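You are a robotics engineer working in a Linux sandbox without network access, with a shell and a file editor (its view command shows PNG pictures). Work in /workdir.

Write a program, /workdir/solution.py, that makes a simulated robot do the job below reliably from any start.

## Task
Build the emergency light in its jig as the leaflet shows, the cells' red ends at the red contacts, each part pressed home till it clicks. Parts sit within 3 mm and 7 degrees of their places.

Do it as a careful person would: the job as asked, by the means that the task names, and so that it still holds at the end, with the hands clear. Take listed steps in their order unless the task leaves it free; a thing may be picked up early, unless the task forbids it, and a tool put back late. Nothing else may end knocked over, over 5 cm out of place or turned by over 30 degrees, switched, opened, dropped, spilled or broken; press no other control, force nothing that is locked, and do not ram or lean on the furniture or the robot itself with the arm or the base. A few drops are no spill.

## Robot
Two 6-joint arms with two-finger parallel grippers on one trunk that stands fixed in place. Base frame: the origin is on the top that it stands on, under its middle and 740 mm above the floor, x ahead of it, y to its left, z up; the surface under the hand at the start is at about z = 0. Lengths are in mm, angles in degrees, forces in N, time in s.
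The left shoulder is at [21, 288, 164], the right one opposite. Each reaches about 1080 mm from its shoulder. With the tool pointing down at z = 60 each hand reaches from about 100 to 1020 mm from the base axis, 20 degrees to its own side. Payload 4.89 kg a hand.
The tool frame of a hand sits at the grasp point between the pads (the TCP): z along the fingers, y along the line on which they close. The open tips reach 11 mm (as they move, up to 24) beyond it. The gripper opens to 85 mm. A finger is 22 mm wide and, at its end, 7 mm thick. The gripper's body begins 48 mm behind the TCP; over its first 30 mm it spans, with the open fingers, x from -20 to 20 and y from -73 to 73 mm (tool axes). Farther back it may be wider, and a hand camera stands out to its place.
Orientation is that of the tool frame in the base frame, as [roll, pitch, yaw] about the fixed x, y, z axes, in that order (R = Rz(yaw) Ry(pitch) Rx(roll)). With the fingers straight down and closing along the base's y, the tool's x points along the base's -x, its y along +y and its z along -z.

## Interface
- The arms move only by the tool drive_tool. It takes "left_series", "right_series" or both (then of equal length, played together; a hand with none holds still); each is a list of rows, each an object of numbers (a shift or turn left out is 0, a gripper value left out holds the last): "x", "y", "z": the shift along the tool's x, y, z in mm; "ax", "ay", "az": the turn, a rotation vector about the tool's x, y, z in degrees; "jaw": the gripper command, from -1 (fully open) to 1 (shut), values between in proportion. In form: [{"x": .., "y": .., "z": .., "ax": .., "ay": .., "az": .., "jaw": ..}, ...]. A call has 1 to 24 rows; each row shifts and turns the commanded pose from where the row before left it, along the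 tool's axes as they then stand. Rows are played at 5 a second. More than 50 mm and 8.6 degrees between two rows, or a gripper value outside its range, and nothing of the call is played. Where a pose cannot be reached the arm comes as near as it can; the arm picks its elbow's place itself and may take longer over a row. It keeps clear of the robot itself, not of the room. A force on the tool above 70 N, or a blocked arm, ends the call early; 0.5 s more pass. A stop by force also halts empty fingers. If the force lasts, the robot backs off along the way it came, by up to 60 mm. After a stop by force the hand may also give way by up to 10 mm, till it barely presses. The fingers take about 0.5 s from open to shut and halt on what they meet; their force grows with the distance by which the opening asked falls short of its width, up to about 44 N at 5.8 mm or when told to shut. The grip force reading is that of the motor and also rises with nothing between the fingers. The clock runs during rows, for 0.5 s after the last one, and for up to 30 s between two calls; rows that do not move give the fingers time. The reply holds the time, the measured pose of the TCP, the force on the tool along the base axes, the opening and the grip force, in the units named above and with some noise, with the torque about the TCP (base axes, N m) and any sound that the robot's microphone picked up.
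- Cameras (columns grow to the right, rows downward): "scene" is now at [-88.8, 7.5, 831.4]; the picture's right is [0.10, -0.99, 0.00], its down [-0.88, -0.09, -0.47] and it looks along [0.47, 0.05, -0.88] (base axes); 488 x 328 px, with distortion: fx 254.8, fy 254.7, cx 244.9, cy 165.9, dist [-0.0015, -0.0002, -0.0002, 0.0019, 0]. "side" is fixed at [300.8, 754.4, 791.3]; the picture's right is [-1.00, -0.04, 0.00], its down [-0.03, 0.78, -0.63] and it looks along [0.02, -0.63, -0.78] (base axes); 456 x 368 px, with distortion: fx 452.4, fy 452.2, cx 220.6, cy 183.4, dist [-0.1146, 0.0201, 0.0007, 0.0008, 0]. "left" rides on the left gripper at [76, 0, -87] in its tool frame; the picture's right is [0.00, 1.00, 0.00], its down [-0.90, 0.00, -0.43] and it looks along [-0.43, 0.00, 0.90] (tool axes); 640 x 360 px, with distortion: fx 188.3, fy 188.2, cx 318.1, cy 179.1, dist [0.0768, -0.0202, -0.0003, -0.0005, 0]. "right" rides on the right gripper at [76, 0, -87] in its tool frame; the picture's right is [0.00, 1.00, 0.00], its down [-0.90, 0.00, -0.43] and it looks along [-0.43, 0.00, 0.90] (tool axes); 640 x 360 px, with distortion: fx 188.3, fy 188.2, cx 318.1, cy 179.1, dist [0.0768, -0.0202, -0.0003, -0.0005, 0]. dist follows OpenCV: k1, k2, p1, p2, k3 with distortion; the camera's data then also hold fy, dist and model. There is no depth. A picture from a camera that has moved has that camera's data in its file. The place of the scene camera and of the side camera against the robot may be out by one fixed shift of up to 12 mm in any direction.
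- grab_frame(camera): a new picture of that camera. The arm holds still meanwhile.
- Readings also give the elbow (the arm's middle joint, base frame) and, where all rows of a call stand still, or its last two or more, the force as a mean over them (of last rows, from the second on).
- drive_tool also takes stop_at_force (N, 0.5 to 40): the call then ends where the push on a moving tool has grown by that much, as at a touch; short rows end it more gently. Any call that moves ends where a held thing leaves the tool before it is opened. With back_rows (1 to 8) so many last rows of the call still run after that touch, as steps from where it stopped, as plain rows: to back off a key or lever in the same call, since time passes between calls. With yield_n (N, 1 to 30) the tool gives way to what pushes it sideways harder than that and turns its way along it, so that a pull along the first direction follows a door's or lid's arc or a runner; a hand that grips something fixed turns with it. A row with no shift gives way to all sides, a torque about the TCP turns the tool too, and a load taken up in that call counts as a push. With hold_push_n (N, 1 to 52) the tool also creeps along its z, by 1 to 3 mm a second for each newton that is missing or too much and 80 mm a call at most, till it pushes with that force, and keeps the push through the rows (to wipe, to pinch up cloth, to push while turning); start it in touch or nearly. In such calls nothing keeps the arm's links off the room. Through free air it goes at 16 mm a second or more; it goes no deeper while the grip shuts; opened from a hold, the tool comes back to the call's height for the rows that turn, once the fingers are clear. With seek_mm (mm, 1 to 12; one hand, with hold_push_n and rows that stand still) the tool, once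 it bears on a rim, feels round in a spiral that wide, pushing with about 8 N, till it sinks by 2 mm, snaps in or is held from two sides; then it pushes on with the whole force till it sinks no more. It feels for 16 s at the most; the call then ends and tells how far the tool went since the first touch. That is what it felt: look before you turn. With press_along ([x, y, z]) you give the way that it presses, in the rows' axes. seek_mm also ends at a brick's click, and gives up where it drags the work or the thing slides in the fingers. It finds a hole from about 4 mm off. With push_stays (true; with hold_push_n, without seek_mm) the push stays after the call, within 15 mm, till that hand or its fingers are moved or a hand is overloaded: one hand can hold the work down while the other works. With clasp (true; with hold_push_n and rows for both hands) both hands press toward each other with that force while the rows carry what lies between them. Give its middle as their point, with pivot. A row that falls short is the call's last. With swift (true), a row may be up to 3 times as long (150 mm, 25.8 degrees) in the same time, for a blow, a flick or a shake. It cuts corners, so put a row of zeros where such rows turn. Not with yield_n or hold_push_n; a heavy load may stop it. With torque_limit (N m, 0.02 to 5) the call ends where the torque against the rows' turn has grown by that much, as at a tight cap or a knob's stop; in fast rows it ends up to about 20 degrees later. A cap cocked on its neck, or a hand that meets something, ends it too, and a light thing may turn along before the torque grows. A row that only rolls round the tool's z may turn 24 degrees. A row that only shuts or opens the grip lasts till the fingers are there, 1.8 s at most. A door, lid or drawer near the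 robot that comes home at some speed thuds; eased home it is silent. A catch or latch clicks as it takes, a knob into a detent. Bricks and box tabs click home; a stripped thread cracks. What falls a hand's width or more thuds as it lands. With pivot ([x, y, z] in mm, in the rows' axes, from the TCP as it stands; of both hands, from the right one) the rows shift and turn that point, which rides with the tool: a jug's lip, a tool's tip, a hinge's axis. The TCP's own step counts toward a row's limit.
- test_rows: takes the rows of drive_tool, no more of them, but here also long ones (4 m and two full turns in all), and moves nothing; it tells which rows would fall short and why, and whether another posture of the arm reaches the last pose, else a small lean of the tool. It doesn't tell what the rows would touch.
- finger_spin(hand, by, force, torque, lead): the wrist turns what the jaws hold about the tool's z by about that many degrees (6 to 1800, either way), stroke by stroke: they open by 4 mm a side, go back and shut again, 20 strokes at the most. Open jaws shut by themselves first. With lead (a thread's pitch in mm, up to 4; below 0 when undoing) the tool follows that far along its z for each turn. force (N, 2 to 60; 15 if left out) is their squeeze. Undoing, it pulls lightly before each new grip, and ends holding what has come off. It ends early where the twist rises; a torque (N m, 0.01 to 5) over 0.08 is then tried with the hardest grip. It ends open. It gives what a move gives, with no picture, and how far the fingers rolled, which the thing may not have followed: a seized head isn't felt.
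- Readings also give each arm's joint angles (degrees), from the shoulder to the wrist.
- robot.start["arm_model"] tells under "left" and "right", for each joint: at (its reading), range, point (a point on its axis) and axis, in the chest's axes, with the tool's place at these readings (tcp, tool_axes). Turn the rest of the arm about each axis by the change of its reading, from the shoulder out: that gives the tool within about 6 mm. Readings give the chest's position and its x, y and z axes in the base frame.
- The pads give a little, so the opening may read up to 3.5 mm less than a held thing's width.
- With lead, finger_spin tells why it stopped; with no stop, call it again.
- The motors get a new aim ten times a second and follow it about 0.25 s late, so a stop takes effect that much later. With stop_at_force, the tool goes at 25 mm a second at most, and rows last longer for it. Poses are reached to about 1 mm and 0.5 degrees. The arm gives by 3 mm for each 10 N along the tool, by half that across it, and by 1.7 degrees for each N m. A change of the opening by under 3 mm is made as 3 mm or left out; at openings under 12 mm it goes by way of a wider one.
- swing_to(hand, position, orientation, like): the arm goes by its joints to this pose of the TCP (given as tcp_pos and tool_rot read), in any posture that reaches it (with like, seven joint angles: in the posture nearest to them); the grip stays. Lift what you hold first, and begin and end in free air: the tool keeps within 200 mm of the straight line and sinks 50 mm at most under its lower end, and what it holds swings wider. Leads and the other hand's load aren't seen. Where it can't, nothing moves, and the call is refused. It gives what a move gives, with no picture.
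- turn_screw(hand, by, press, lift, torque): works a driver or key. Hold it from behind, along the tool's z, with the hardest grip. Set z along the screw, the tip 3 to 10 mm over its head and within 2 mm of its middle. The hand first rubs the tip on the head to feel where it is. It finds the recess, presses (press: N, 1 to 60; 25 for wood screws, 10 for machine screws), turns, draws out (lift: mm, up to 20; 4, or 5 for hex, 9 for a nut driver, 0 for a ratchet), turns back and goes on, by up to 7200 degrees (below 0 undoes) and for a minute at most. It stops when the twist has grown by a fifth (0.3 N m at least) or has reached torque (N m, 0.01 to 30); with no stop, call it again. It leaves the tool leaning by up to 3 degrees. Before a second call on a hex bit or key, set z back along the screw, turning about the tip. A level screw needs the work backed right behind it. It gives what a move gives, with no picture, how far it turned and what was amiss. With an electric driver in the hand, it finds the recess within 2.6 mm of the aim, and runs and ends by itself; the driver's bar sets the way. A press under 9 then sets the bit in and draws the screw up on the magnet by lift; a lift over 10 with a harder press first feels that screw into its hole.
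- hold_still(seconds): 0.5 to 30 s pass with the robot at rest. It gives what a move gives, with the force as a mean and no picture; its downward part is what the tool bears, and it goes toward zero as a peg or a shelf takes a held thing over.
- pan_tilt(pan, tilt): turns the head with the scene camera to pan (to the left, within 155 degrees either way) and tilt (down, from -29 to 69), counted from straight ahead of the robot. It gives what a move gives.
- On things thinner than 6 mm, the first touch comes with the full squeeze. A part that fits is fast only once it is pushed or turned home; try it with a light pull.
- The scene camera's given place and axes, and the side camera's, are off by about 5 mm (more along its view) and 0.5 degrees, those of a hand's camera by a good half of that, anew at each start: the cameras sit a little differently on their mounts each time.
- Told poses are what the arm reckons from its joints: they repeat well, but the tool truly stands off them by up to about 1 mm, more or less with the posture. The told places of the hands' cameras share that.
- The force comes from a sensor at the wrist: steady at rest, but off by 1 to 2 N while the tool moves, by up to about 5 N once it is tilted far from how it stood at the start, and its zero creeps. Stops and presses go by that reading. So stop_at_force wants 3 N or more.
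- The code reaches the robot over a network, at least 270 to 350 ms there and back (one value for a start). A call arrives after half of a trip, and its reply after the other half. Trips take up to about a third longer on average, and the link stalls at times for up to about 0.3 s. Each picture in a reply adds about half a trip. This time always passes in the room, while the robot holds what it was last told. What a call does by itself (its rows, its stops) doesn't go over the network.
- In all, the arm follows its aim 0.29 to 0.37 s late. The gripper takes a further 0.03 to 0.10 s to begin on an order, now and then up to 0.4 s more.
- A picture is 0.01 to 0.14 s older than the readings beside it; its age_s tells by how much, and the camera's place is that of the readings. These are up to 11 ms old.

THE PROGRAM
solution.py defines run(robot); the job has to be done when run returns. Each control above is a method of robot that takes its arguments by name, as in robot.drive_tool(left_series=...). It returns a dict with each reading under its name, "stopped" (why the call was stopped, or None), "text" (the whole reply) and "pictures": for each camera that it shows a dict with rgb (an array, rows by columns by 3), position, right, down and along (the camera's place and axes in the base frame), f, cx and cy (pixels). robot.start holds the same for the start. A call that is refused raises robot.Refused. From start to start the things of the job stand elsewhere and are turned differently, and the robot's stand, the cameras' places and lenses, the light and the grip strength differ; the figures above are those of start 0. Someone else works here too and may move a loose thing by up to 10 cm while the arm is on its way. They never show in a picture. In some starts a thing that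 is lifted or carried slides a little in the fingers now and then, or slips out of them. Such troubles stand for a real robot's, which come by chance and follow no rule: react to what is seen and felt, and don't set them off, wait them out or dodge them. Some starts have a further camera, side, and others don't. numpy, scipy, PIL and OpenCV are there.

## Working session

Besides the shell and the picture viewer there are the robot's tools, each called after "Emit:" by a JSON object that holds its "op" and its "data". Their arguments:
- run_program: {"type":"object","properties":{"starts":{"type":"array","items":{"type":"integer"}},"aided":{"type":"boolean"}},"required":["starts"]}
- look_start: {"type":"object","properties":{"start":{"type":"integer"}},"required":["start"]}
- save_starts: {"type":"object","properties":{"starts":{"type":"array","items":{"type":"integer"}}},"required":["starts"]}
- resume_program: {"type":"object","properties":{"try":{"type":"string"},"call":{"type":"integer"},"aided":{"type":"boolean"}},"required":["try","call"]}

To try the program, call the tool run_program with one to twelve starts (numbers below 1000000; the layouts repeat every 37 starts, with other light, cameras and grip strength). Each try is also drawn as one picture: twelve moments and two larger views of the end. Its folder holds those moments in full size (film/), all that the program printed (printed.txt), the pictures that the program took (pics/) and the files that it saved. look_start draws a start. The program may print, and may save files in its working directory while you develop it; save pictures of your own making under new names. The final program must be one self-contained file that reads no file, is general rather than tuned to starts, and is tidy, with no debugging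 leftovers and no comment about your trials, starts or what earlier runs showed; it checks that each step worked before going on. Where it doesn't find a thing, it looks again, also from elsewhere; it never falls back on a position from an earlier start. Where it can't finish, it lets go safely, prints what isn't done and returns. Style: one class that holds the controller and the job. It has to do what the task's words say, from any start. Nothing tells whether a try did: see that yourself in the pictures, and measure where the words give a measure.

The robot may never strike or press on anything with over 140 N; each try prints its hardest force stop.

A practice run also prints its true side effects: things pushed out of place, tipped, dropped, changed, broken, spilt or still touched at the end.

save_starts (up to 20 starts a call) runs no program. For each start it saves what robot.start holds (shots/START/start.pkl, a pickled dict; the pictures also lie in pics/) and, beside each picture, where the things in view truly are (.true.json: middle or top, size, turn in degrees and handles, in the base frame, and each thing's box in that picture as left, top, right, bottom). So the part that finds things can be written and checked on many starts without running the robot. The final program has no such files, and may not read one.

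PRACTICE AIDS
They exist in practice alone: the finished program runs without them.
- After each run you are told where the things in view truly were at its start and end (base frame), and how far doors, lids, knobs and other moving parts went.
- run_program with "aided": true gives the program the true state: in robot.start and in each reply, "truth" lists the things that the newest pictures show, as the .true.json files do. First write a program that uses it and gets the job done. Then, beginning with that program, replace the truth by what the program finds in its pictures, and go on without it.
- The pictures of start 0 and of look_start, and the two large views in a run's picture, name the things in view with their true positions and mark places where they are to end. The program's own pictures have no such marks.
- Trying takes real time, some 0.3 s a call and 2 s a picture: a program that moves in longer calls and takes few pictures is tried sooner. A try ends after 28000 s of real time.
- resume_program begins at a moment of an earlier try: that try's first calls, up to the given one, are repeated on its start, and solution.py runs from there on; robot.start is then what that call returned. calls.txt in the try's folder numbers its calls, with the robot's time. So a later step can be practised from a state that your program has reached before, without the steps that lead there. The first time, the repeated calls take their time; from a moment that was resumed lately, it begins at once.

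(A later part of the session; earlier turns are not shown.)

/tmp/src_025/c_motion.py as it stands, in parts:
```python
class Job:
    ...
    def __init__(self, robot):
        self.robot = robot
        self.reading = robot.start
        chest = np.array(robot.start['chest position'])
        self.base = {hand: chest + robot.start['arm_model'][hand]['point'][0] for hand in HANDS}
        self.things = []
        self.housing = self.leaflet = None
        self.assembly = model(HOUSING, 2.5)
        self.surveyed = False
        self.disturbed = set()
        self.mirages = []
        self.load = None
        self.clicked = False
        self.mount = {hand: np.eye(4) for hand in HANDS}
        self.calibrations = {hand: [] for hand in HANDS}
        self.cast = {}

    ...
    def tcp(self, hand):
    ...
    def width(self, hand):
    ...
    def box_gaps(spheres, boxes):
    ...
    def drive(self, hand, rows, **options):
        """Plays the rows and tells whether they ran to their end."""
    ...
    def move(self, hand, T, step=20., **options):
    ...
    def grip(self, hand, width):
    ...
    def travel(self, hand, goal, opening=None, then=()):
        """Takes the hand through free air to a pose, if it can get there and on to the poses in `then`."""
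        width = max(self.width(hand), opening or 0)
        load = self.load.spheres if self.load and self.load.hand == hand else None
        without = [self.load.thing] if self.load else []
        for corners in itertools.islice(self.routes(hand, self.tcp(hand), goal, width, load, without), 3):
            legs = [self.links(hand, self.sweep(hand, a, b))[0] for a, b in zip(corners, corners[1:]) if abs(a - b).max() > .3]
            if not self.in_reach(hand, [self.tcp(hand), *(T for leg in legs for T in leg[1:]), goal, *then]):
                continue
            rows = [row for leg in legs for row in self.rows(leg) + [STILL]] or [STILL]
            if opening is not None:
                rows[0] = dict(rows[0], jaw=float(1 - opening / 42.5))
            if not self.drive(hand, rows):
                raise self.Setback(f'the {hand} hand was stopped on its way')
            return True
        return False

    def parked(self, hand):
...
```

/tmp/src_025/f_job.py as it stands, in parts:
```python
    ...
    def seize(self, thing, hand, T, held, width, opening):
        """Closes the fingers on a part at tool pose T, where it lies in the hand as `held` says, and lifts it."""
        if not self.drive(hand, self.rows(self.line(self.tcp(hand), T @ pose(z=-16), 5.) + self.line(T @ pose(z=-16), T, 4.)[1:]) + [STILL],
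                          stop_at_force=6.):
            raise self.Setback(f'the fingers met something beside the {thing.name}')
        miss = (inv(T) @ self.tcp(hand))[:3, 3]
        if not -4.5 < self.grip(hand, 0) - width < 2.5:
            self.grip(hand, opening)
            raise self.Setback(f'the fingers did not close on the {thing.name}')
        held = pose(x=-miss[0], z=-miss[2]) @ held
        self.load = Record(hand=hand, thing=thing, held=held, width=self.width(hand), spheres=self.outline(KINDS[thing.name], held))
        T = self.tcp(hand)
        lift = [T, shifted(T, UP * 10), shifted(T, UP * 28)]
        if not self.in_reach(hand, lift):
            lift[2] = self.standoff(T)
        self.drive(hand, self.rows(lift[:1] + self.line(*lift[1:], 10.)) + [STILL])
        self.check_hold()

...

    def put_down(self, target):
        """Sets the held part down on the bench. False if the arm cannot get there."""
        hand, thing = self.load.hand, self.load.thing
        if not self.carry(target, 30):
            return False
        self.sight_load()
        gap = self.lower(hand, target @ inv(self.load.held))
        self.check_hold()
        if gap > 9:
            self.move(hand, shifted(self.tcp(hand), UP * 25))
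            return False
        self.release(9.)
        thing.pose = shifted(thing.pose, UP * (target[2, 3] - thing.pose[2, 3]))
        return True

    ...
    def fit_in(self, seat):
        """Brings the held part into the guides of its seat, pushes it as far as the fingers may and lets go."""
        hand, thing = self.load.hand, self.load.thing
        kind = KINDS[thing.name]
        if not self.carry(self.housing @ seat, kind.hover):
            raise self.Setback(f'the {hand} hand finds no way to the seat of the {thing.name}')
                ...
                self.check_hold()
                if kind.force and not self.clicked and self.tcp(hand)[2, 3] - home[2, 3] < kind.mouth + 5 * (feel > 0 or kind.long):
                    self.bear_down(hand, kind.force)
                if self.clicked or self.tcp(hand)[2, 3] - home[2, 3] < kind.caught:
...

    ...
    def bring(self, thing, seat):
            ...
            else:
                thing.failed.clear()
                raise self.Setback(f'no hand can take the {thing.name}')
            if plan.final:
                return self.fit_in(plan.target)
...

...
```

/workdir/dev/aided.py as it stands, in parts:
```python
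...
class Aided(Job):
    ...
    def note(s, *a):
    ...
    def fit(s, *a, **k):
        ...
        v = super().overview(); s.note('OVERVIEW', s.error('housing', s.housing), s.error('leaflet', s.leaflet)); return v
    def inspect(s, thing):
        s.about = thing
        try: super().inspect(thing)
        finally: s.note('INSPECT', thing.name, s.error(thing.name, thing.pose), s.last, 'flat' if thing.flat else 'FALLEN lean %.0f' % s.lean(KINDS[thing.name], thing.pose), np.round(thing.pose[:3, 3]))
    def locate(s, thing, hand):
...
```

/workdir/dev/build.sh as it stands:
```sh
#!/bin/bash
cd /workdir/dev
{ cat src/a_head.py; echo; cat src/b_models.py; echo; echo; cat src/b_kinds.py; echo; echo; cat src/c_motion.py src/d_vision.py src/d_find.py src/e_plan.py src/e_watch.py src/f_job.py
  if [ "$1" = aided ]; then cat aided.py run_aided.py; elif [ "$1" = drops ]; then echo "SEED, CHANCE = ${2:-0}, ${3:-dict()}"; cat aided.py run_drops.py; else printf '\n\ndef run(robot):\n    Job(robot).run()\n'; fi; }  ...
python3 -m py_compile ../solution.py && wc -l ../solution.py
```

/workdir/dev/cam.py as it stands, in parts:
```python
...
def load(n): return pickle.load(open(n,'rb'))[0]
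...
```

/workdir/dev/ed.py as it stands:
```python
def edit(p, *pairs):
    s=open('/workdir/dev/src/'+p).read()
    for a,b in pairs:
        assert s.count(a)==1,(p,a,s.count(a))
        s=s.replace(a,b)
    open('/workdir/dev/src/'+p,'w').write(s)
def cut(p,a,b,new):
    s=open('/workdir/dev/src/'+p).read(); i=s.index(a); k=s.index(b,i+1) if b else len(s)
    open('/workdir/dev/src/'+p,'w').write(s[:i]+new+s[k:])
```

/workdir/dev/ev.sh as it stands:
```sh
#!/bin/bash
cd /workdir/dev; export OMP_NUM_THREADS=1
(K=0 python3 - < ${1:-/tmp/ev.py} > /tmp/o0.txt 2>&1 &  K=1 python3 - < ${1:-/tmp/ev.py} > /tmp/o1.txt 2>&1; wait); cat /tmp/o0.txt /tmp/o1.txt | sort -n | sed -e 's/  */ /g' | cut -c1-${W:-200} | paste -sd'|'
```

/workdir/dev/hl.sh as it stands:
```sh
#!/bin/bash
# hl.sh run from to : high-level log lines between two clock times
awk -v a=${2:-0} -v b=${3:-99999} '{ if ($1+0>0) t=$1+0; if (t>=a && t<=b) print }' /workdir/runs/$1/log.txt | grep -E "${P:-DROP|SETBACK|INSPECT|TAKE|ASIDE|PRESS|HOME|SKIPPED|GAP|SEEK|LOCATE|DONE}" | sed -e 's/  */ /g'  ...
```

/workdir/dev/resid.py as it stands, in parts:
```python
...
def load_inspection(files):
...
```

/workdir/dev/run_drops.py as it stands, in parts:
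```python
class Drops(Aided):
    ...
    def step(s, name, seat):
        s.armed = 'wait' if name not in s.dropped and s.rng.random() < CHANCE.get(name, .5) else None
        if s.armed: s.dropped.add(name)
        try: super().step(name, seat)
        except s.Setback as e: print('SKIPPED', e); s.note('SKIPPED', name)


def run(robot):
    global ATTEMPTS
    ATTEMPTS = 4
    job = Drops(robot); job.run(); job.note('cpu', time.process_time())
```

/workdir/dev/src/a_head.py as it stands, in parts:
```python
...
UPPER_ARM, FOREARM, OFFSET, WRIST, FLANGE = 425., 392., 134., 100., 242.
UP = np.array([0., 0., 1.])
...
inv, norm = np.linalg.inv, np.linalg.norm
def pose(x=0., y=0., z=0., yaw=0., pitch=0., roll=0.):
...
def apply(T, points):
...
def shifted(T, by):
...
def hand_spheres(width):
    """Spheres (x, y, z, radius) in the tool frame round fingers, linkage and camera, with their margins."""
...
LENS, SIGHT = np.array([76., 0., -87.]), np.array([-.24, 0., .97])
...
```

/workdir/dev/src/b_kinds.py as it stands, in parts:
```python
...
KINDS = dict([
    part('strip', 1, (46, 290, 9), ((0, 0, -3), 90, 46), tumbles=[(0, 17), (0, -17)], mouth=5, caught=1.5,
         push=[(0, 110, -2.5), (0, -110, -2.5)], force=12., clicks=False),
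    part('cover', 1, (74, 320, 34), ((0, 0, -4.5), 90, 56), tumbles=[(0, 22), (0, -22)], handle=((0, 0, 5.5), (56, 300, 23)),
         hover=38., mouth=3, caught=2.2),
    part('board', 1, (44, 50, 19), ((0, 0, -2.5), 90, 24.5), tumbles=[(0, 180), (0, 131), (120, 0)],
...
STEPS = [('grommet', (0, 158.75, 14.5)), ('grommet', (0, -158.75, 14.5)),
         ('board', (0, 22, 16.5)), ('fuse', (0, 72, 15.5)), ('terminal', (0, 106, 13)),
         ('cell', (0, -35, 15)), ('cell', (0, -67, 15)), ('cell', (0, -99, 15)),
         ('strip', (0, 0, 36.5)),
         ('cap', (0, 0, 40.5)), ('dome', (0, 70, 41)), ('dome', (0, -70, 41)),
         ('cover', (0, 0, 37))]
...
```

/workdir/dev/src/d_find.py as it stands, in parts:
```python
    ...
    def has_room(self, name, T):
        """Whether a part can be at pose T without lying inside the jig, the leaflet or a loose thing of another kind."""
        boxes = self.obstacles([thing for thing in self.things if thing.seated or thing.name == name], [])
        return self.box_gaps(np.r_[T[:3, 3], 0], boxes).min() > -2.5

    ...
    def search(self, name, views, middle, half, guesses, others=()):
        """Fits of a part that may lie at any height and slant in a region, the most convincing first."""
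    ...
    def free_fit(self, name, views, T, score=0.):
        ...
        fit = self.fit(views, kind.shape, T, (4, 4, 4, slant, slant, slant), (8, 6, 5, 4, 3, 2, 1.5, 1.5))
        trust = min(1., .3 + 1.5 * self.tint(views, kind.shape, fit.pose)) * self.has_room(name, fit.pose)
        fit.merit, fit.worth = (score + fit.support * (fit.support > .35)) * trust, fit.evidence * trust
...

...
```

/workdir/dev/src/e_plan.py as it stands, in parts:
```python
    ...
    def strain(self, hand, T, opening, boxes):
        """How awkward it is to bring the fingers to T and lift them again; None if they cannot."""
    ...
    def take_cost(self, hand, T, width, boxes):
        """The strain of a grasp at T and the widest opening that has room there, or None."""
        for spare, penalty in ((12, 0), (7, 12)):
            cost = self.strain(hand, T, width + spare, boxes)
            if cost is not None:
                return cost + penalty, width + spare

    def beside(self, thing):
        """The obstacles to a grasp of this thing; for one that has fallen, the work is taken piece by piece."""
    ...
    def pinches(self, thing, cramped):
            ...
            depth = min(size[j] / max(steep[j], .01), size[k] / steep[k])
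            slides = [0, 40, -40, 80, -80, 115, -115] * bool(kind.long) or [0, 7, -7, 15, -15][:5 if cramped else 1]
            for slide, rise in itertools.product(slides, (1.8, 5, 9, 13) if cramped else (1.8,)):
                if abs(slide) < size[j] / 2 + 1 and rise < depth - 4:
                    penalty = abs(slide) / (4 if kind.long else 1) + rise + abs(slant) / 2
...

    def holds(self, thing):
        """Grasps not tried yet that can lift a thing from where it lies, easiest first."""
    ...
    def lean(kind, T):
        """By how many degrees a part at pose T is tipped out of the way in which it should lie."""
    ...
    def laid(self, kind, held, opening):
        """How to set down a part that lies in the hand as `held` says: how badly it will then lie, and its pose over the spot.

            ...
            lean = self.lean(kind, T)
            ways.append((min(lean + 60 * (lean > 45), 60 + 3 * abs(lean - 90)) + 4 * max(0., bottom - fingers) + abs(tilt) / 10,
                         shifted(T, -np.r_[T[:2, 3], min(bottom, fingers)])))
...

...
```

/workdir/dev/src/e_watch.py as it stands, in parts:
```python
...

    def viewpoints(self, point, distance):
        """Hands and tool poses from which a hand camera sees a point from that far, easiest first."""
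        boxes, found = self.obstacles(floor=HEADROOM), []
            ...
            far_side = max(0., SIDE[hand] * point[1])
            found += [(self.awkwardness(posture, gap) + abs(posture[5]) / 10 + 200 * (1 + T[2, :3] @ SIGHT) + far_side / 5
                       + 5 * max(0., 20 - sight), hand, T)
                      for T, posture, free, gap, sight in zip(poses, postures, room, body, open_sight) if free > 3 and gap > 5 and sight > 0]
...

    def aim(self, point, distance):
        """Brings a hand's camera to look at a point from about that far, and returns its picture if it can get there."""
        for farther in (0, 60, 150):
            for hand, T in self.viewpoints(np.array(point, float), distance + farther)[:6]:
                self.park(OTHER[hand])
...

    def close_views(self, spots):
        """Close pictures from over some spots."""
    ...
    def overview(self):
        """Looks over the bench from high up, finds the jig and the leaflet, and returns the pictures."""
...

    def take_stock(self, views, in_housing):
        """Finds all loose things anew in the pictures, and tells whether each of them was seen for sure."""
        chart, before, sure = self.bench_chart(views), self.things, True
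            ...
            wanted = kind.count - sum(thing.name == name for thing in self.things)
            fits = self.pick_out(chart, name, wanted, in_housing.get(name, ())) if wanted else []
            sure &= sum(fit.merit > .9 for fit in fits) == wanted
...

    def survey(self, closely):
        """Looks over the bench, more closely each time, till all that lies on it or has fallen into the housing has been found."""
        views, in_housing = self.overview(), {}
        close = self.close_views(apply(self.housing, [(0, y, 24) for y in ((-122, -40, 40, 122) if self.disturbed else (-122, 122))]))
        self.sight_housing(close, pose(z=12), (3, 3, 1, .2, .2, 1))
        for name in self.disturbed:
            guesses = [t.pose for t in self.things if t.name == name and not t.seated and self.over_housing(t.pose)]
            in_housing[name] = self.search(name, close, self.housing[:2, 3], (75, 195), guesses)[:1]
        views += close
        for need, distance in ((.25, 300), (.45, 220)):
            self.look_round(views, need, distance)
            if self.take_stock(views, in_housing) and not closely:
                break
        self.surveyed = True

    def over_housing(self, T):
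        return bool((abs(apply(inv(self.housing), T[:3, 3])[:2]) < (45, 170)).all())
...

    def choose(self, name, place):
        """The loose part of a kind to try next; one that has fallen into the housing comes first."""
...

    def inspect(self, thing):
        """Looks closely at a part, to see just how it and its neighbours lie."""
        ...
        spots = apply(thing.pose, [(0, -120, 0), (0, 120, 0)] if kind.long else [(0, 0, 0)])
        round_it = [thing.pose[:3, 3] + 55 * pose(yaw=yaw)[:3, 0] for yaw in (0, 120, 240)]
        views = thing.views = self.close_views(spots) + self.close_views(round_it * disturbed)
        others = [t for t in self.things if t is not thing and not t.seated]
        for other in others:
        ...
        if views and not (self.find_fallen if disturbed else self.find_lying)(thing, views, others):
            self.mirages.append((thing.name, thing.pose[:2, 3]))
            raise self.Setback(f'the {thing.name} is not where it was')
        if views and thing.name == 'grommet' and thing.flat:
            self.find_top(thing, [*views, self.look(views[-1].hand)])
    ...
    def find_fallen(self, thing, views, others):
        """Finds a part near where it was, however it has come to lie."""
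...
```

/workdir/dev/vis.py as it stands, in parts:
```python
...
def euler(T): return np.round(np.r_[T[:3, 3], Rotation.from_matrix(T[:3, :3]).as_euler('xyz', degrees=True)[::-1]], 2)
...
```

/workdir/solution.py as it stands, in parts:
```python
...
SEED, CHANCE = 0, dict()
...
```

```bash
cd /workdir/dev; export OMP_NUM_THREADS=1; cat > /tmp/e.py <<'EOF'
exec(open('ed.py').read())
edit('d_find.py',
("        return self.box_gaps(np.r_[T[:3, 3], 0], boxes).min() > -2.5","        return T[2, 3] > 3 and self.box_gaps(np.r_[T[:3, 3], 0], boxes).min() > -2.5"),
("without lying inside the jig, the leaflet or","without lying inside the bench, the jig, the leaflet or"),
("        trust = min(1.,","""        if name == 'cell':
            fit.pose = fit.pose @ pose(roll=-np.degrees(np.arctan2(fit.pose[2, 1], fit.pose[2, 2])))
        trust = min(1.,"""))
edit('e_watch.py',
("    def viewpoints(self, point, distance):\n        \"\"\"Hands and tool poses from which a hand camera sees a point from that far, easiest first.\"\"\"",
 "    def viewpoints(self, point, distance, way):\n        \"\"\"Hands and tool poses from which a hand camera sees a point from that far and about that way, easiest first.\"\"\""),
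("+ 200 * (1 + T[2, :3] @ SIGHT) + far_side / 5","+ far_side / 5"),
("                       + 5 * max(0., 20 - sight), hand, T)","                       + (200 + 600 * norm(way[:2])) * (1 - way @ T[:3, :3] @ SIGHT) + 5 * max(0., 20 - sight), hand, T)"),
("    def aim(self, point, distance):","    def aim(self, point, distance, way=-UP):"),
("distance + farther)[:6]","distance + farther, way)[:6]"),
("""        views, in_housing = self.overview(), {}
""","""        views, fallen = self.overview(), {name: [] for name in KINDS}
"""),
("""        for name in self.disturbed:
            guesses = [t.pose for t in self.things if t.name == name and not t.seated and self.over_housing(t.pose)]
            in_housing[name] = self.search(name, close, self.housing[:2, 3], (75, 195), guesses)[:1]
        views += close
""","""        views += close
        for name in self.disturbed:
            fallen[name] += self.search(name, close, self.housing[:2, 3], (75, 195), self.guesses(name))[:1]
        for long in [t for t in self.things if closely and KINDS[t.name].long and not t.seated and t.name not in self.disturbed]:
            close = self.close_views(apply(long.pose, [(0, y, 10) for y in (-120, -40, 40, 120)]))
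            for name in self.disturbed:
                fallen[name] += self.search(name, close, long.pose[:2, 3], abs(long.pose[:2, :2]) @ (50, 170), [], [long])[:1]
"""),
("self.take_stock(views, in_housing) and not closely","self.take_stock(views, fallen) and not closely"),
("    def take_stock(self, views, in_housing):\n        \"\"\"Finds all loose things anew in the pictures, and","    def take_stock(self, views, fallen):\n        \"\"\"Finds all loose things anew, in the pictures or among fits of fallen parts, and"),
("in_housing.get(name, ()))","fallen[name])"),
("    def over_housing(self, T):","""    def guesses(self, name):
        \"\"\"Poses in the housing at which a part that has been let go may well be: where it was last, or in an empty seat.\"\"\"
        seats = [self.housing @ pose(*place) for other, place in STEPS if other == name]
        known = [thing for thing in self.things if thing.name == name]
        return ([thing.pose for thing in known if not thing.seated and self.over_housing(thing.pose)]
                + [shifted(T, UP * KINDS[name].caught / 2) for T in seats[sum(thing.seated for thing in known):]])

    def over_housing(self, T):"""),
("    def inspect(self, thing):","    def inspect(self, thing, again=True):"),
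("""        round_it = [thing.pose[:3, 3] + 55 * pose(yaw=yaw)[:3, 0] for yaw in (0, 120, 240)]
        views = thing.views = self.close_views(spots) + self.close_views(round_it * disturbed)
""","""        views, before = self.close_views(spots), thing.pose[:3, 3]
        for yaw in (0, 120, 240) * disturbed:
            views += filter(None, [self.aim(before, 160., -pose(yaw=yaw, pitch=32)[:3, 2])])
        thing.views = views
"""),
("""        if views and thing.name == 'grommet' and thing.flat:""","""        if again and norm(thing.pose[:3, 3] - before) > 45:
            self.inspect(thing, False)
        elif views and thing.name == 'grommet' and thing.flat:"""))
edit('c_motion.py',
("""            if not self.drive(hand, rows):
                raise""","""            if not self.drive(hand, rows):
                if 'blocked' in self.reading['text']:
                    wrist = apply(self.tcp(hand), (0, 0, -FLANGE)) * (1, 1, 0)
                    self.move(hand, shifted(self.tcp(hand), 40 * wrist / norm(wrist)), 5., stop_at_force=6.)
                raise"""))
edit('f_job.py',
("    def put_down(self, target):\n        \"\"\"Sets the held part down on the bench. False if the arm cannot get there.\"\"\"",
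 "    def put_down(self, target):\n        \"\"\"Sets the held part down on the bench. False if the arm cannot get there or the part comes down on something.\"\"\""),
("        if gap > 9:\n","        if gap > self.load.slack:\n            self.load.slack += 5\n"),
("width=self.width(hand), spheres","width=self.width(hand), slack=9, spheres"),
("""                if kind.force and not self.clicked and self.tcp(hand)[2, 3] - home[2, 3] < kind.mouth + 5 * (feel > 0 or kind.long):
""","""                gap = self.tcp(hand)[2, 3] - home[2, 3]
                if kind.force and not self.clicked and -3.5 < gap < kind.mouth + 5 * (feel > 0 or kind.long):
"""),
("""                self.surveyed = False
                self.disturbed.add(name)
""","""                self.surveyed = False
                self.disturbed.add(name)
"""),
("""                thing.failed.clear()
                raise""","""                thing.failed.clear()
                self.doubt(thing)
                raise"""),
("""            self.grip(hand, opening)
            raise""","""            self.grip(hand, opening)
            self.doubt(thing)
            raise"""))
edit('e_watch.py',("            self.mirages.append((thing.name, thing.pose[:2, 3]))\n","            self.doubt(thing)\n"),
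("    def choose(self","""    def doubt(self, thing):
        \"\"\"Makes later searches slower to believe in a part at this place.\"\"\"
        self.mirages.append((thing.name, thing.pose[:2, 3]))

    def choose(self"""))
s=open('aided.py').read()
s=s.replace("def inspect(s, thing):","def inspect(s, thing, *a):").replace("super().inspect(thing)","super().inspect(thing, *a)")
s=s.replace("np.round(thing.pose[:3, 3]))","np.round(thing.pose[:3, 3]), 'mytilt %.0f' % np.degrees(np.arccos(np.clip(thing.pose[2, 2], -1, 1))))")
open('aided.py','w').write(s)
EOF
python3 /tmp/e.py; cat > /tmp/x.py <<'EOF'
exec(open('resid.py').read())
import os
S=pickle.load(open('/tmp/insp.pkl','rb'))
for k in [8,13,16,44,45,63,82,90,105,107,108,130,145,91][int(os.environ['K'])::2]:
    j,views,thing,t=load_inspection(S[k]); kind=KINDS[thing.name]
    j.find_fallen(thing,views,[x for x in j.things if x is not thing and not x.seated]); t0=time.time()
    H=sorted(j.holds(thing),key=lambda hold: hold.cost / 2 + j.laid(kind, inv(hold.grip), hold.width + 9)[0])
    print(k,thing.name,thing.flat,'lean %.0f'%j.lean(kind,thing.pose),len(H),'%.0fs'%(time.time()-t0),*([H[0].key,euler(thing.pose@H[0].grip).round(),'laid %.0f'%j.lean(kind,j.laid(kind,inv(H[0].grip),H[0].width+9)[1])] if H else []))
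EOF
./ev.sh /tmp/x.py | tr '|' '\n'
```

```text
8 board False lean 180 128 17s ('left', 5, -38, 2) [ 411. 110. 25. -170. 38. 180.] laid 90
13 cap False lean 90 28 1s ('right', -7, 55, 0) [ 460. -182. 25. -50. -55. -180.] laid 21
16 dome False lean 180 91 2s ('right', -6, -38, 0) [175. 27. 27. -27. 38. 180.] laid 90
44 cover False lean 22 174 2s ('left', 0, 0, 3) [ 433. 146. 43. 94. 0. -158.] laid 0
45 cover False lean 11 180 2s ('left', 0, 0, 1) [ 431. 144. 39. 92. 0. -169.] laid 0
63 cover False lean 22 146 3s ('left', 1, 0, 3) [ 437. 151. 43. 109. 0. -158.] laid 0
82 cover False lean 23 190 2s ('right', -9, 0, 3) [420. -45. 43. -90. 0. 157.] laid 0
90 cell False lean 0 24 0s ('left', 4, 0, 0) [350. 4. 39. 180. 0. 180.] laid 0
91 cell True lean 0 13 0s ('right', 6, 0, 0) [ 496. -229. 26. -147. 0. 180.] laid 0
105 grommet False lean 34 0 6s
107 grommet False lean 27 0 5s
108 cell False lean 26 20 0s ('right', 4, -20, 0) [357. -61. 41. 163. 20. 180.] laid 0
130 strip False lean 28 113 3s ('right', -9, 0, 4) [ 267. 66. 34. -90. 0. -152.] laid 0
145 dome False lean 88 18 1s ('right', 4, 0, 1) [238. -26. 27. 163. 0. 178.] laid 90
```

```bash
cd /workdir/dev; export OMP_NUM_THREADS=1; cat > /tmp/e.py <<'EOF'
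exec(open('ed.py').read())
edit('e_plan.py',
("min(lean + 60 * (lean > 45), 60 + 3 * abs(lean - 90))","min(lean + 110 * (lean > 45), 110 + 3 * abs(lean - 90))"),
("""            slides = [0, 40, -40, 80, -80, 115, -115] * bool(kind.long) or [0, 7, -7, 15, -15][:5 if cramped else 1]
            for slide, rise in itertools.product(slides, (1.8, 5, 9, 13) if cramped else (1.8,)):
""","""            slides = range(-120, 121, 40) if kind.long else np.arange(-15, 16, 3) if cramped else (0,)
            for slide, rise in itertools.product(slides, (1.8, 5, 8, 11, 14) if cramped else (1.8, 10)[:1 + (depth > 25)]):
"""),
("""        for spare, penalty in ((12, 0), (7, 12)):
            cost = self.strain(hand, T, width + spare, boxes)
            if cost is not None:
""","""        for spare, penalty in ((12, 0), (7, 12)):
            spheres = hand_spheres(width + spare)
            spheres[:, :3] = apply(T, spheres[:, :3])
            cost = self.strain(hand, T, width + spare, boxes) if self.box_gaps(spheres, boxes).min() >= 0 else None
            if cost is not None:
"""))
EOF
python3 /tmp/e.py; sed -i 's/\[8,13,16,44,45,63,82,90,105,107,108,130,145,91\]/[8,13,16,73,105,106,107,108,145,146,31,71,47,84]/' /tmp/x.py; ./ev.sh /tmp/x.py | tr '|' '\n'
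```

```text
8 board False lean 180 402 7s ('left', 5, -38, 1) [ 414. 110. 25. -170. 38. 180.] laid 90
13 cap False lean 90 28 1s ('right', -7, 55, 0) [ 460. -182. 25. -50. -55. -180.] laid 21
16 dome False lean 180 91 2s ('right', -6, -38, 0) [175. 27. 27. -27. 38. 180.] laid 90
31 board False lean 2 24 0s ('left', 0, 0, 0) [ 350. 125. 44. 98. 0. -180.] laid 0
47 grommet False lean 90 11 0s ('left', 2, -20, 0) [ 364. 212. 28. 121. 20. -180.] laid 28
71 board False lean 0 24 0s ('right', 9, 0, 0) [ 350. -58. 39. -92. 0. -180.] laid 0
73 fuse False lean 17 344 6s ('right', -9, 0, 2) [355. -19. 39. -90. 0. 180.] laid 1
84 grommet False lean 90 37 1s ('left', 4, 55, 0) [ 219. 24. 24. 175. -55. -180.] laid 23
105 grommet False lean 34 0 1s
106 grommet False lean 11 4 1s ('right', 5, 0, 3) [ 370. -104. 39. -180. 0. 170.] laid 1
107 grommet False lean 27 0 1s
108 cell False lean 26 20 0s ('right', 4, -20, 0) [357. -61. 41. 163. 20. 180.] laid 0
145 dome False lean 88 61 1s ('left', -1, -20, 2) [ 240. -22. 37. 74. 20. -177.] laid 18
146 dome False lean 90 60 1s ('right', -6, 20, 0) [165. 1. 27. -30. -20. 180.] laid 24
```

```bash
cd /workdir/dev; python3 - <<'EOF'
s=open('run_drops.py').read()
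s=s.replace("""        try: super().step(name, seat)
        except s.Setback as e: print('SKIPPED', e); s.note('SKIPPED', name)
""","        super().step(name, seat)\n").replace("ATTEMPTS = 4","ATTEMPTS = 5").replace("CHANCE.get(name, .5)","CHANCE.get(name, CHANCE['all'])")
open('run_drops.py','w').write(s)
EOF
./build.sh drops 1 "dict(all=.3,dome=.5,cover=.7,strip=.7,cap=.6)"; rm -f /workdir/runs/01[0-8]*/v*.pkl; df -h /workdir | tail -1
```

```text
1619 ../solution.py
/dev/vda        252G  4.0G   78G   5% /
```

Emit:
{"op": "run_program", "data": {"starts": [15,16,17,18,19,20,21,22], "aided": true}}

```text
start 15: the program ran to its end; ended at 1269 s after 691 calls; force stops 1, the hardest at 70 N; side effects: none; picture: runs/026_start15/film.png
truly, at the start (base frame, mm): white led strip middle [238.0, 59.0, 5.0], turned -91.0 degrees; green cell middle [239.0, -112.0, 7.0], turned -90.0 degrees; green cell middle [423.0, -268.0, 13.0], turned -62.0 degrees; green cell middle [375.0, -386.0, 7.0], turned 85.0 degrees; charger board middle [447.0, 325.0, 9.0], turned -164.0 degrees; red fuse middle [449.0, 396.0, 6.0], turned 61.0 degrees; terminal block middle [365.0, 285.0, 9.0], turned 21.0 degrees; cable grommet middle [84.0, 235.0, 6.0], turned -177.0 degrees; cable grommet middle [257.0, 412.0, 6.0], turned -20.0 degrees; opal dome middle [151.0, 14.0, 7.0], turned 172.0 degrees; opal dome middle [90.0, -38.0, 7.0], turned -53.0 degrees; clear cover middle [456.0, -17.0, 17.0], turned -89.0 degrees; emergency light leaflet middle [627.0, 39.0, 133.0], turned -88.0 degrees; cell rest middle [423.0, -268.0, 6.0], turned -62.0 degrees; fuse stand middle [345.0, 350.0, 6.0], turned -90.0 degrees; emergency light housing middle [350.0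, 20.0, 21.0], turned -90.0 degrees
truly, at the end (base frame, mm): white led strip middle [238.0, 59.0, 5.0], turned -91.0 degrees; green cell middle [239.0, -112.0, 7.0], turned -90.0 degrees; green cell middle [423.0, -268.0, 13.0], turned -62.0 degrees; green cell middle [375.0, -386.0, 7.0], turned 85.0 degrees; charger board middle [351.0, 41.0, 17.0], turned 90.0 degrees; red fuse middle [364.0, 81.0, 13.0], turned -90.0 degrees; terminal block middle [365.0, 285.0, 9.0], turned 22.0 degrees; cable grommet middle [351.0, -139.0, 15.0], turned 90.0 degrees; cable grommet middle [351.0, 178.0, 15.0], turned 90.0 degrees; opal dome middle [151.0, 14.0, 7.0], turned 172.0 degrees; opal dome middle [90.0, -38.0, 7.0], turned -53.0 degrees; pilot cap middle [286.0, -278.0, 7.0], turned -24.0 degrees; clear cover middle [456.0, -17.0, 17.0], turned -89.0 degrees; cell rest middle [423.0, -268.0, 6.0], turned -62.0 degrees; fuse stand middle [345.0, 350.0, 6.0], turned -90.0 degrees
Trying again: the left hand was stopped on its way.
Trying again: the left hand was stopped on its way.
Trying again: the fingers did not close on the fuse.
Trying again: no hand can take the fuse.
Trying again: the fuse is not where it was.
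Trying again: the fuse is not where it was.
Stopped: the fuse could not be fitted. Not fitted: fuse, terminal, cell, cell, cell, strip, cap, dome, dome, cover.

start 16: the program ran to its end; ended at 1298 s after 712 calls; force stops 0; side effects: none; picture: runs/026_start16/film.png
truly, at the start (base frame, mm): white led strip middle [212.0, 86.0, 5.0], turned -77.0 degrees; green cell middle [454.0, -171.0, 7.0], turned -127.0 degrees; green cell middle [502.0, -246.0, 7.0], turned 2.0 degrees; green cell middle [311.0, -300.0, 7.0], turned -8.0 degrees; charger board middle [61.0, 181.0, 9.0], turned -171.0 degrees; red fuse middle [192.0, 296.0, 6.0], turned -107.0 degrees; terminal block middle [337.0, 244.0, 9.0], turned 132.0 degrees; cable grommet middle [352.0, 291.0, 6.0], turned -91.0 degrees; cable grommet middle [216.0, 340.0, 6.0], turned -78.0 degrees; opal dome middle [246.0, -378.0, 7.0], turned 60.0 degrees; opal dome middle [210.0, -243.0, 7.0], turned 129.0 degrees; pilot cap middle [262.0, -156.0, 7.0], turned -75.0 degrees; clear cover middle [484.0, 41.0, 17.0], turned -88.0 degrees; cell rest middle [380.0, -265.0, 6.0], turned -90.0 degrees; emergency light leaflet middle [639.0, 34.0, 133.0], turned -90.0 degrees; fuse stand middle [345.0, 350.0, 6.0], turned -90.0 degrees
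truly, at the end (base frame, mm): white led strip middle [349.0, 19.0, 37.0], turned -90.0 degrees; green cell middle [349.0, -16.0, 15.0], turned -90.0 degrees; green cell middle [350.0, -48.0, 15.0], turned -90.0 degrees; green cell middle [350.0, -80.0, 15.0], turned -90.0 degrees; charger board middle [349.0, 41.0, 17.0], turned -90.0 degrees; red fuse middle [349.0, 91.0, 16.0], turned 89.0 degrees; terminal block middle [349.0, 125.0, 13.0], turned 90.0 degrees; cable grommet middle [349.0, 178.0, 15.0], turned -91.0 degrees; cable grommet middle [350.0, -139.0, 15.0], turned 91.0 degrees; opal dome middle [349.0, -51.0, 41.0], turned 89.0 degrees; opal dome middle [349.0, 89.0, 41.0], turned -80.0 degrees; pilot cap middle [349.0, 19.0, 41.0], turned -105.0 degrees; clear cover middle [349.0, 19.0, 37.0], turned -90.0 degrees; cell rest middle [380.0, -265.0, 6.0], turned -90.0 degrees; fuse stand middle [345.0, 350.0, 6.0], turned -90.0 degrees
Trying again: the left hand was stopped on its way.
Trying again: the board is not where it was.
Trying again: the left hand was stopped on its way.
The emergency light is built.

start 17: the program ran to its end; ended at 1733 s after 1010 calls; force stops 0; side effects: none; picture: runs/026_start17/film.png
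truly, at the start (base frame, mm): white led strip middle [212.0, -97.0, 5.0], turned -78.0 degrees; green cell middle [465.0, -194.0, 7.0], turned 119.0 degrees; green cell middle [490.0, -292.0, 7.0], turned -133.0 degrees; green cell middle [316.0, -354.0, 7.0], turned -173.0 degrees; charger board middle [255.0, 301.0, 9.0], turned 77.0 degrees; red fuse middle [488.0, 344.0, 6.0], turned 115.0 degrees; terminal block middle [279.0, 223.0, 9.0], turned 77.0 degrees; cable grommet middle [221.0, 112.0, 6.0], turned 73.0 degrees; cable grommet middle [476.0, 226.0, 6.0], turned -11.0 degrees; opal dome middle [306.0, -206.0, 7.0], turned -65.0 degrees; opal dome middle [168.0, -281.0, 7.0], turned -38.0 degrees; clear cover middle [471.0, 16.0, 17.0], turned -85.0 degrees; emergency light leaflet middle [648.0, 15.0, 133.0], turned -90.0 degrees; emergency light housing middle [350.0, 20.0, 21.0], turned -90.0 degrees; cell rest middle [380.0, -265.0, 6.0], turned -90.0 degrees; fuse stand middle [345.0, 350.0, 6.0], turned -90.0 degrees
truly, at the end (base frame, mm): white led strip middle [349.0, 19.0, 37.0], turned -90.0 degrees; green cell middle [349.0, -16.0, 15.0], turned -91.0 degrees; green cell middle [349.0, -80.0, 15.0], turned -90.0 degrees; charger board middle [349.0, 41.0, 17.0], turned 90.0 degrees; red fuse middle [350.0, 91.0, 16.0], turned 90.0 degrees; terminal block middle [349.0, 125.0, 13.0], turned 90.0 degrees; cable grommet middle [349.0, 178.0, 15.0], turned -90.0 degrees; cable grommet middle [349.0, -139.0, 15.0], turned 90.0 degrees; opal dome middle [349.0, 89.0, 41.0], turned -73.0 degrees; opal dome middle [349.0, -51.0, 41.0], turned 76.0 degrees; pilot cap middle [349.0, 19.0, 41.0], turned -36.0 degrees; clear cover middle [349.0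, 19.0, 37.0], turned 90.0 degrees; cell rest middle [380.0, -265.0, 6.0], turned -90.0 degrees; fuse stand middle [345.0, 350.0, 6.0], turned -90.0 degrees
Trying again: the left hand was stopped on its way.
Trying again: the left hand was stopped on its way.
Trying again: the cell has slipped out of the fingers.
Trying again: the left hand was stopped on its way.
Trying again: the left hand was stopped on its way.
Trying again: the left hand was stopped on its way.
The emergency light is built.

start 18: the program ran to its end; ended at 1682 s after 919 calls; force stops 0; side effects: none; picture: runs/026_start18/film.png
truly, at the start (base frame, mm): white led strip middle [190.0, 71.0, 5.0], turned 123.0 degrees; green cell middle [484.0, -208.0, 7.0], turned 156.0 degrees; green cell middle [594.0, -253.0, 7.0], turned 160.0 degrees; green cell middle [448.0, -315.0, 7.0], turned -159.0 degrees; charger board middle [409.0, 251.0, 9.0], turned -19.0 degrees; red fuse middle [148.0, 288.0, 6.0], turned -63.0 degrees; terminal block middle [282.0, 274.0, 9.0], turned -86.0 degrees; cable grommet middle [443.0, 324.0, 6.0], turned -165.0 degrees; cable grommet middle [241.0, 372.0, 6.0], turned -123.0 degrees; opal dome middle [170.0, -218.0, 7.0], turned 61.0 degrees; opal dome middle [274.0, -374.0, 7.0], turned 10.0 degrees; clear cover middle [474.0, 29.0, 17.0], turned -94.0 degrees; emergency light leaflet middle [639.0, 20.0, 133.0], turned -90.0 degrees; cell rest middle [380.0, -265.0, 6.0], turned -90.0 degrees; emergency light housing middle [350.0, 20.0, 21.0], turned -90.0 degrees; fuse stand middle [345.0, 350.0, 6.0], turned -90.0 degrees
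truly, at the end (base frame, mm): white led strip middle [351.0, 20.0, 37.0], turned 90.0 degrees; green cell middle [350.0, -15.0, 15.0], turned -90.0 degrees; green cell middle [350.0, -79.0, 15.0], turned -90.0 degrees; green cell middle [350.0, -47.0, 15.0], turned -90.0 degrees; charger board middle [350.0, 42.0, 17.0], turned -90.0 degrees; red fuse middle [350.0, 92.0, 16.0], turned 90.0 degrees; terminal block middle [350.0, 126.0, 13.0], turned -90.0 degrees; cable grommet middle [350.0, 178.0, 15.0], turned -91.0 degrees; cable grommet middle [351.0, -139.0, 15.0], turned -92.0 degrees; opal dome middle [351.0, 90.0, 41.0], turned -179.0 degrees; opal dome middle [351.0, -50.0, 41.0], turned -170.0 degrees; pilot cap middle [351.0, 20.0, 41.0], turned -35.0 degrees; clear cover middle [350.0, 20.0, 37.0], turned -90.0 degrees; cell rest middle [380.0, -265.0, 6.0], turned -90.0 degrees; fuse stand middle [345.0, 350.0, 6.0], turned -90.0 degrees
Trying again: the left hand was stopped on its way.
Trying again: the left hand was stopped on its way.
Trying again: the left hand was stopped on its way.
Trying again: the left hand was stopped on its way.
Trying again: the left hand was stopped on its way.
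The emergency light is built.

start 19: the program ran to its end; ended at 2262 s after 1261 calls; force stops 0; side effects: none; picture: runs/026_start19/film.png
truly, at the start (base frame, mm): white led strip middle [158.0, 118.0, 5.0], turned 98.0 degrees; green cell middle [403.0, -191.0, 7.0], turned 32.0 degrees; green cell middle [279.0, -224.0, 13.0], turned -103.0 degrees; green cell middle [471.0, -204.0, 7.0], turned -67.0 degrees; charger board middle [391.0, 467.0, 9.0], turned 155.0 degrees; red fuse middle [375.0, 337.0, 6.0], turned 163.0 degrees; terminal block middle [418.0, 296.0, 9.0], turned -84.0 degrees; cable grommet middle [284.0, 344.0, 6.0], turned -137.0 degrees; opal dome middle [166.0, -88.0, 7.0], turned 4.0 degrees; opal dome middle [196.0, -238.0, 7.0], turned 33.0 degrees; pilot cap middle [383.0, -284.0, 7.0], turned 65.0 degrees; clear cover middle [418.0, 58.0, 17.0], turned -89.0 degrees; emergency light leaflet middle [583.0, 115.0, 133.0], turned -93.0 degrees; cell rest middle [278.0, -225.0, 6.0], turned -103.0 degrees; fuse stand middle [295.0, 400.0, 6.0], turned -90.0 degrees; emergency light housing middle [300.0, 70.0, 21.0], turned -90.0 degrees
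truly, at the end (base frame, mm): white led strip middle [301.0, 70.0, 37.0], turned 90.0 degrees; green cell middle [301.0, 35.0, 15.0], turned -90.0 degrees; green cell middle [301.0, 3.0, 15.0], turned -90.0 degrees; green cell middle [301.0, -29.0, 15.0], turned -90.0 degrees; charger board middle [301.0, 92.0, 17.0], turned 89.0 degrees; red fuse middle [301.0, 142.0, 16.0], turned -91.0 degrees; terminal block middle [301.0, 176.0, 13.0], turned 89.0 degrees; cable grommet middle [301.0, -89.0, 15.0], turned -90.0 degrees; opal dome middle [166.0, -88.0, 7.0], turned 4.0 degrees; opal dome middle [196.0, -238.0, 7.0], turned 33.0 degrees; pilot cap middle [413.0, -215.0, 7.0], turned -131.0 degrees; clear cover middle [405.0, 14.0, 17.0], turned -90.0 degrees; cell rest middle [279.0, -224.0, 6.0], turned -103.0 degrees; emergency light housing middle [301.0, 70.0, 21.0], turned -90.0 degrees; emergency light leaflet middle [583.0, 115.0, 133.0], turned -93.0 degrees; fuse stand middle [295.0, 400.0, 6.0], turned -90.0 degrees
Trying again: no hand can take the grommet.
Trying again: the fingers did not close on the grommet.
Trying again: the left hand was stopped on its way.
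Trying again: the board has slipped out of the fingers.
Trying again: the left hand was stopped on its way.
Trying again: no terminal is to be seen.
Trying again: the left hand was stopped on its way.
Trying again: the right hand was stopped on its way.
Trying again: the right hand was stopped on its way.
Trying again: the right hand finds no way clear of the bench.
Trying again: the right hand finds no way clear of the bench.
Trying again: the right hand finds no way clear of the bench.
Trying again: the right hand finds no way clear of the bench.
Stopped: the cap could not be fitted. Not fitted: cap, dome, dome, cover.
While clearing the hands: the right hand finds no way clear of the bench.

start 20: the program ran to its end; ended at 1750 s after 993 calls; force stops 0; side effects: none; picture: runs/026_start20/film.png
truly, at the start (base frame, mm): white led strip middle [207.0, -15.0, 5.0], turned -62.0 degrees; green cell middle [256.0, -197.0, 7.0], turned 147.0 degrees; green cell middle [272.0, -291.0, 7.0], turned 53.0 degrees; green cell middle [369.0, -416.0, 7.0], turned -69.0 degrees; charger board middle [465.0, 338.0, 9.0], turned -40.0 degrees; red fuse middle [363.0, 232.0, 6.0], turned 29.0 degrees; terminal block middle [194.0, 229.0, 9.0], turned 86.0 degrees; cable grommet middle [36.0, 216.0, 6.0], turned -138.0 degrees; cable grommet middle [438.0, 163.0, 6.0], turned 27.0 degrees; opal dome middle [252.0, -381.0, 7.0], turned 43.0 degrees; opal dome middle [179.0, -314.0, 7.0], turned -39.0 degrees; pilot cap middle [459.0, -278.0, 7.0], turned -87.0 degrees; clear cover middle [478.0, -81.0, 17.0], turned -85.0 degrees; emergency light leaflet middle [645.0, -49.0, 133.0], turned -91.0 degrees; cell rest middle [380.0, -315.0,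 6.0], turned -90.0 degrees; emergency light housing middle [350.0, -30.0, 21.0], turned -90.0 degrees
truly, at the end (base frame, mm): white led strip middle [350.0, -29.0, 37.0], turned -90.0 degrees; green cell middle [350.0, -64.0, 15.0], turned -90.0 degrees; green cell middle [350.0, -96.0, 15.0], turned -90.0 degrees; green cell middle [350.0, -128.0, 15.0], turned -90.0 degrees; charger board middle [350.0, -7.0, 17.0], turned -90.0 degrees; red fuse middle [350.0, 43.0, 17.0], turned -90.0 degrees; terminal block middle [350.0, 77.0, 13.0], turned 90.0 degrees; cable grommet middle [350.0, -188.0, 15.0], turned -92.0 degrees; cable grommet middle [350.0, 129.0, 14.0], turned -90.0 degrees; opal dome middle [350.0, -99.0, 41.0], turned 98.0 degrees; opal dome middle [350.0, 41.0, 41.0], turned 116.0 degrees; pilot cap middle [350.0, -29.0, 41.0], turned -87.0 degrees; clear cover middle [350.0, -29.0, 37.0], turned -90.0 degrees; cell rest middle [380.0, -315.0, 6.0], turned -90.0 degrees; fuse stand middle [345.0, 300.0, 6.0], turned -90.0 degrees
Trying again: the left hand was stopped on its way.
Trying again: the fingers did not close on the grommet.
Trying again: the left hand was stopped on its way.
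Trying again: the left hand was stopped on its way.
The emergency light is built.

start 21: the program ran to its end; ended at 1647 s after 960 calls; force stops 0; side effects: none; picture: runs/026_start21/film.png
truly, at the start (base frame, mm): white led strip middle [243.0, -1.0, 5.0], turned -89.0 degrees; green cell middle [438.0, -239.0, 7.0], turned 1.0 degrees; green cell middle [558.0, -271.0, 7.0], turned -34.0 degrees; green cell middle [251.0, -307.0, 7.0], turned -71.0 degrees; charger board middle [94.0, 202.0, 9.0], turned 61.0 degrees; red fuse middle [258.0, 201.0, 6.0], turned 68.0 degrees; terminal block middle [178.0, -43.0, 9.0], turned 104.0 degrees; cable grommet middle [486.0, 269.0, 6.0], turned -118.0 degrees; cable grommet middle [329.0, 198.0, 6.0], turned -104.0 degrees; opal dome middle [293.0, -251.0, 7.0], turned -110.0 degrees; opal dome middle [134.0, -248.0, 7.0], turned 152.0 degrees; pilot cap middle [210.0, -372.0, 7.0], turned -72.0 degrees; clear cover middle [468.0, -36.0, 17.0], turned -88.0 degrees; emergency light leaflet middle [629.0, -7.0, 133.0], turned -88.0 degrees; emergency light housing middle [350.0, -30.0, 21.0], turned -90.0 degrees; fuse stand middle [345.0, 300.0, 6.0], turned -90.0 degrees
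truly, at the end (base frame, mm): white led strip middle [279.0, -20.0, 5.0], turned -88.0 degrees; green cell middle [350.0, -64.0, 15.0], turned -90.0 degrees; green cell middle [350.0, -128.0, 15.0], turned -90.0 degrees; green cell middle [350.0, -97.0, 15.0], turned -90.0 degrees; charger board middle [350.0, -8.0, 17.0], turned 90.0 degrees; red fuse middle [350.0, 42.0, 16.0], turned 90.0 degrees; terminal block middle [351.0, 76.0, 13.0], turned 90.0 degrees; cable grommet middle [350.0, -188.0, 15.0], turned -90.0 degrees; cable grommet middle [351.0, 129.0, 15.0], turned -89.0 degrees; opal dome middle [293.0, -251.0, 7.0], turned -110.0 degrees; opal dome middle [134.0, -248.0, 7.0], turned 152.0 degrees; pilot cap middle [210.0, -372.0, 7.0], turned -72.0 degrees; clear cover middle [468.0, -36.0, 17.0], turned -88.0 degrees; cell rest middle [380.0, -315.0, 6.0], turned -90.0 degrees; fuse stand middle [345.0, 300.0, 6.0], turned -90.0 degrees
Trying again: the left hand was stopped on its way.
Trying again: the right hand was stopped on its way.
Trying again: the right hand was stopped on its way.
Trying again: no hand can take the strip.
Trying again: no hand can take the strip.
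Trying again: no hand can take the strip.
Trying again: no hand can take the strip.
Stopped: the strip could not be fitted. Not fitted: strip, cap, dome, dome, cover.

start 22: the program ran to its end; ended at 1361 s after 765 calls; force stops 0; side effects: none; picture: runs/026_start22/film.png
truly, at the start (base frame, mm): white led strip middle [62.0, 126.0, 5.0], turned -180.0 degrees; green cell middle [136.0, -40.0, 7.0], turned 30.0 degrees; green cell middle [222.0, -182.0, 7.0], turned 167.0 degrees; green cell middle [154.0, -171.0, 7.0], turned 59.0 degrees; charger board middle [364.0, 329.0, 9.0], turned -55.0 degrees; red fuse middle [480.0, 392.0, 6.0], turned -146.0 degrees; terminal block middle [237.0, 280.0, 9.0], turned 11.0 degrees; cable grommet middle [415.0, 262.0, 6.0], turned -15.0 degrees; cable grommet middle [152.0, 218.0, 6.0], turned -157.0 degrees; opal dome middle [257.0, -266.0, 7.0], turned -127.0 degrees; opal dome middle [171.0, -249.0, 7.0], turned 63.0 degrees; pilot cap middle [508.0, -230.0, 7.0], turned 67.0 degrees; clear cover middle [411.0, 20.0, 17.0], turned 92.0 degrees; emergency light leaflet middle [573.0, 53.0, 133.0], turned -92.0 degrees; cell rest middle [330.0, -215.0, 6.0], turned -90.0 degrees
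truly, at the end (base frame, mm): white led strip middle [62.0, 126.0, 5.0], turned -180.0 degrees; green cell middle [310.0, 50.0, 11.0], turned -56.0 degrees; green cell middle [300.0, 18.0, 21.0], turned -90.0 degrees; green cell middle [199.0, 31.0, 7.0], turned -150.0 degrees; charger board middle [300.0, 91.0, 17.0], turned -90.0 degrees; red fuse middle [300.0, 141.0, 16.0], turned -90.0 degrees; terminal block middle [300.0, 175.0, 13.0], turned 90.0 degrees; cable grommet middle [300.0, 228.0, 15.0], turned -90.0 degrees; cable grommet middle [300.0, -89.0, 15.0], turned 89.0 degrees; opal dome middle [257.0, -266.0, 7.0], turned -127.0 degrees; opal dome middle [171.0, -249.0, 7.0], turned 63.0 degrees; pilot cap middle [508.0, -230.0, 7.0], turned 67.0 degrees; clear cover middle [411.0, 20.0, 17.0], turned 92.0 degrees; cell rest middle [330.0, -215.0, 6.0], turned -90.0 degrees; fuse stand middle [295.0, 400.0, 6.0], turned -90.0 degrees
Trying again: the grommet has slipped out of the fingers.
Trying again: the right hand was stopped on its way.
Trying again: the fingers did not close on the cell.
Trying again: the fingers did not close on the cell.
Trying again: the cell is not home.
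Trying again: the cell does not enter its seat.
Stopped: the cell could not be fitted. Not fitted: cell, cell, cell, strip, cap, dome, dome, cover.
```

```bash
cd /workdir/dev; W=125 ./hl.sh 026_start15 500 | grep -v LOCATE | tail -12; echo; W=125 ./hl.sh 026_start22 650 | grep -v "LOCATE" | tail -48
```

```text
 523.9 TAKE fuse ('left', 0, 0) True 21 True
 523.9 DROP way fuse 16
 SETBACK the left hand was stopped on its way
 627.8 INSPECT fuse [-0.5 0.8 0.9] -178.8 tilt 104 sup 0.82 len 565 FALLEN lean 18 [346. 82. 14.] mytilt 108
 SETBACK the fingers did not close on the fuse
 842.4 INSPECT fuse [-0.4 0.4 0.7] -179.9 tilt 104 sup 0.75 len 535 FALLEN lean 17 [364. 81. 14.] mytilt 107
 SETBACK no hand can take the fuse
 SETBACK the fuse is not where it was
1054.7 INSPECT fuse [148.7 -82.3 37.4] -90.8 tilt 104 sup 0.29 len 426 flat [513. -1. 50.] mytilt 129
 SETBACK the fuse is not where it was
1261.5 INSPECT fuse [-216.9 -62. -7. ] 0.5 tilt 104 sup 0.13 len 542 flat [147. 19. 6.] mytilt 90
 SETBACK the fuse could not be fitted

 747.6 INSPECT cell [-0.4 -0.1 0.3] -175.4 tilt 147 sup 0.72 len 721 FALLEN lean 7 [314. 56. 14.] mytilt 7
 SETBACK the fingers did not close on the cell
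 917.8 INSPECT cell [ 0.1 -0. -0. ] 0.3 tilt 0 sup 0.70 len 714 flat [ 222. -182. 7.] mytilt 0
 937.0 TAKE cell ('left', 0, 0) True 17 True
 946.4 GAP 9.6
 964.0 SEEK
 979.5 GAP -3.4
 988.7 PRESS left -4.9 False
 SETBACK the cell is not home
1138.5 INSPECT cell [ 0.4 -0.3 -0. ] -0.5 tilt 0 sup 0.66 len 739 flat [ 154. -171. 7.] mytilt 0
1150.9 TAKE cell ('right', 3, 38, 0) False 51 True
1161.4 GAP 0.2
1177.0 INSPECT cell [ 0.1 -0.3 -0. ] 0.2 tilt 34 sup 0.66 len 740 flat [ 174. -150. 7.] mytilt 0
1196.5 TAKE cell ('left', 0, 0) True 13 True
1204.8 GAP 15.9
1222.4 SEEK
1245.1 SEEK
1267.8 SEEK
1278.3 GAP 16.1
1293.1 SEEK
1315.8 SEEK
1337.2 SEEK
 SETBACK the cell does not enter its seat
 SETBACK the cell could not be fitted
1344.9 ASIDE cell
1353.2 GAP -1.7
```

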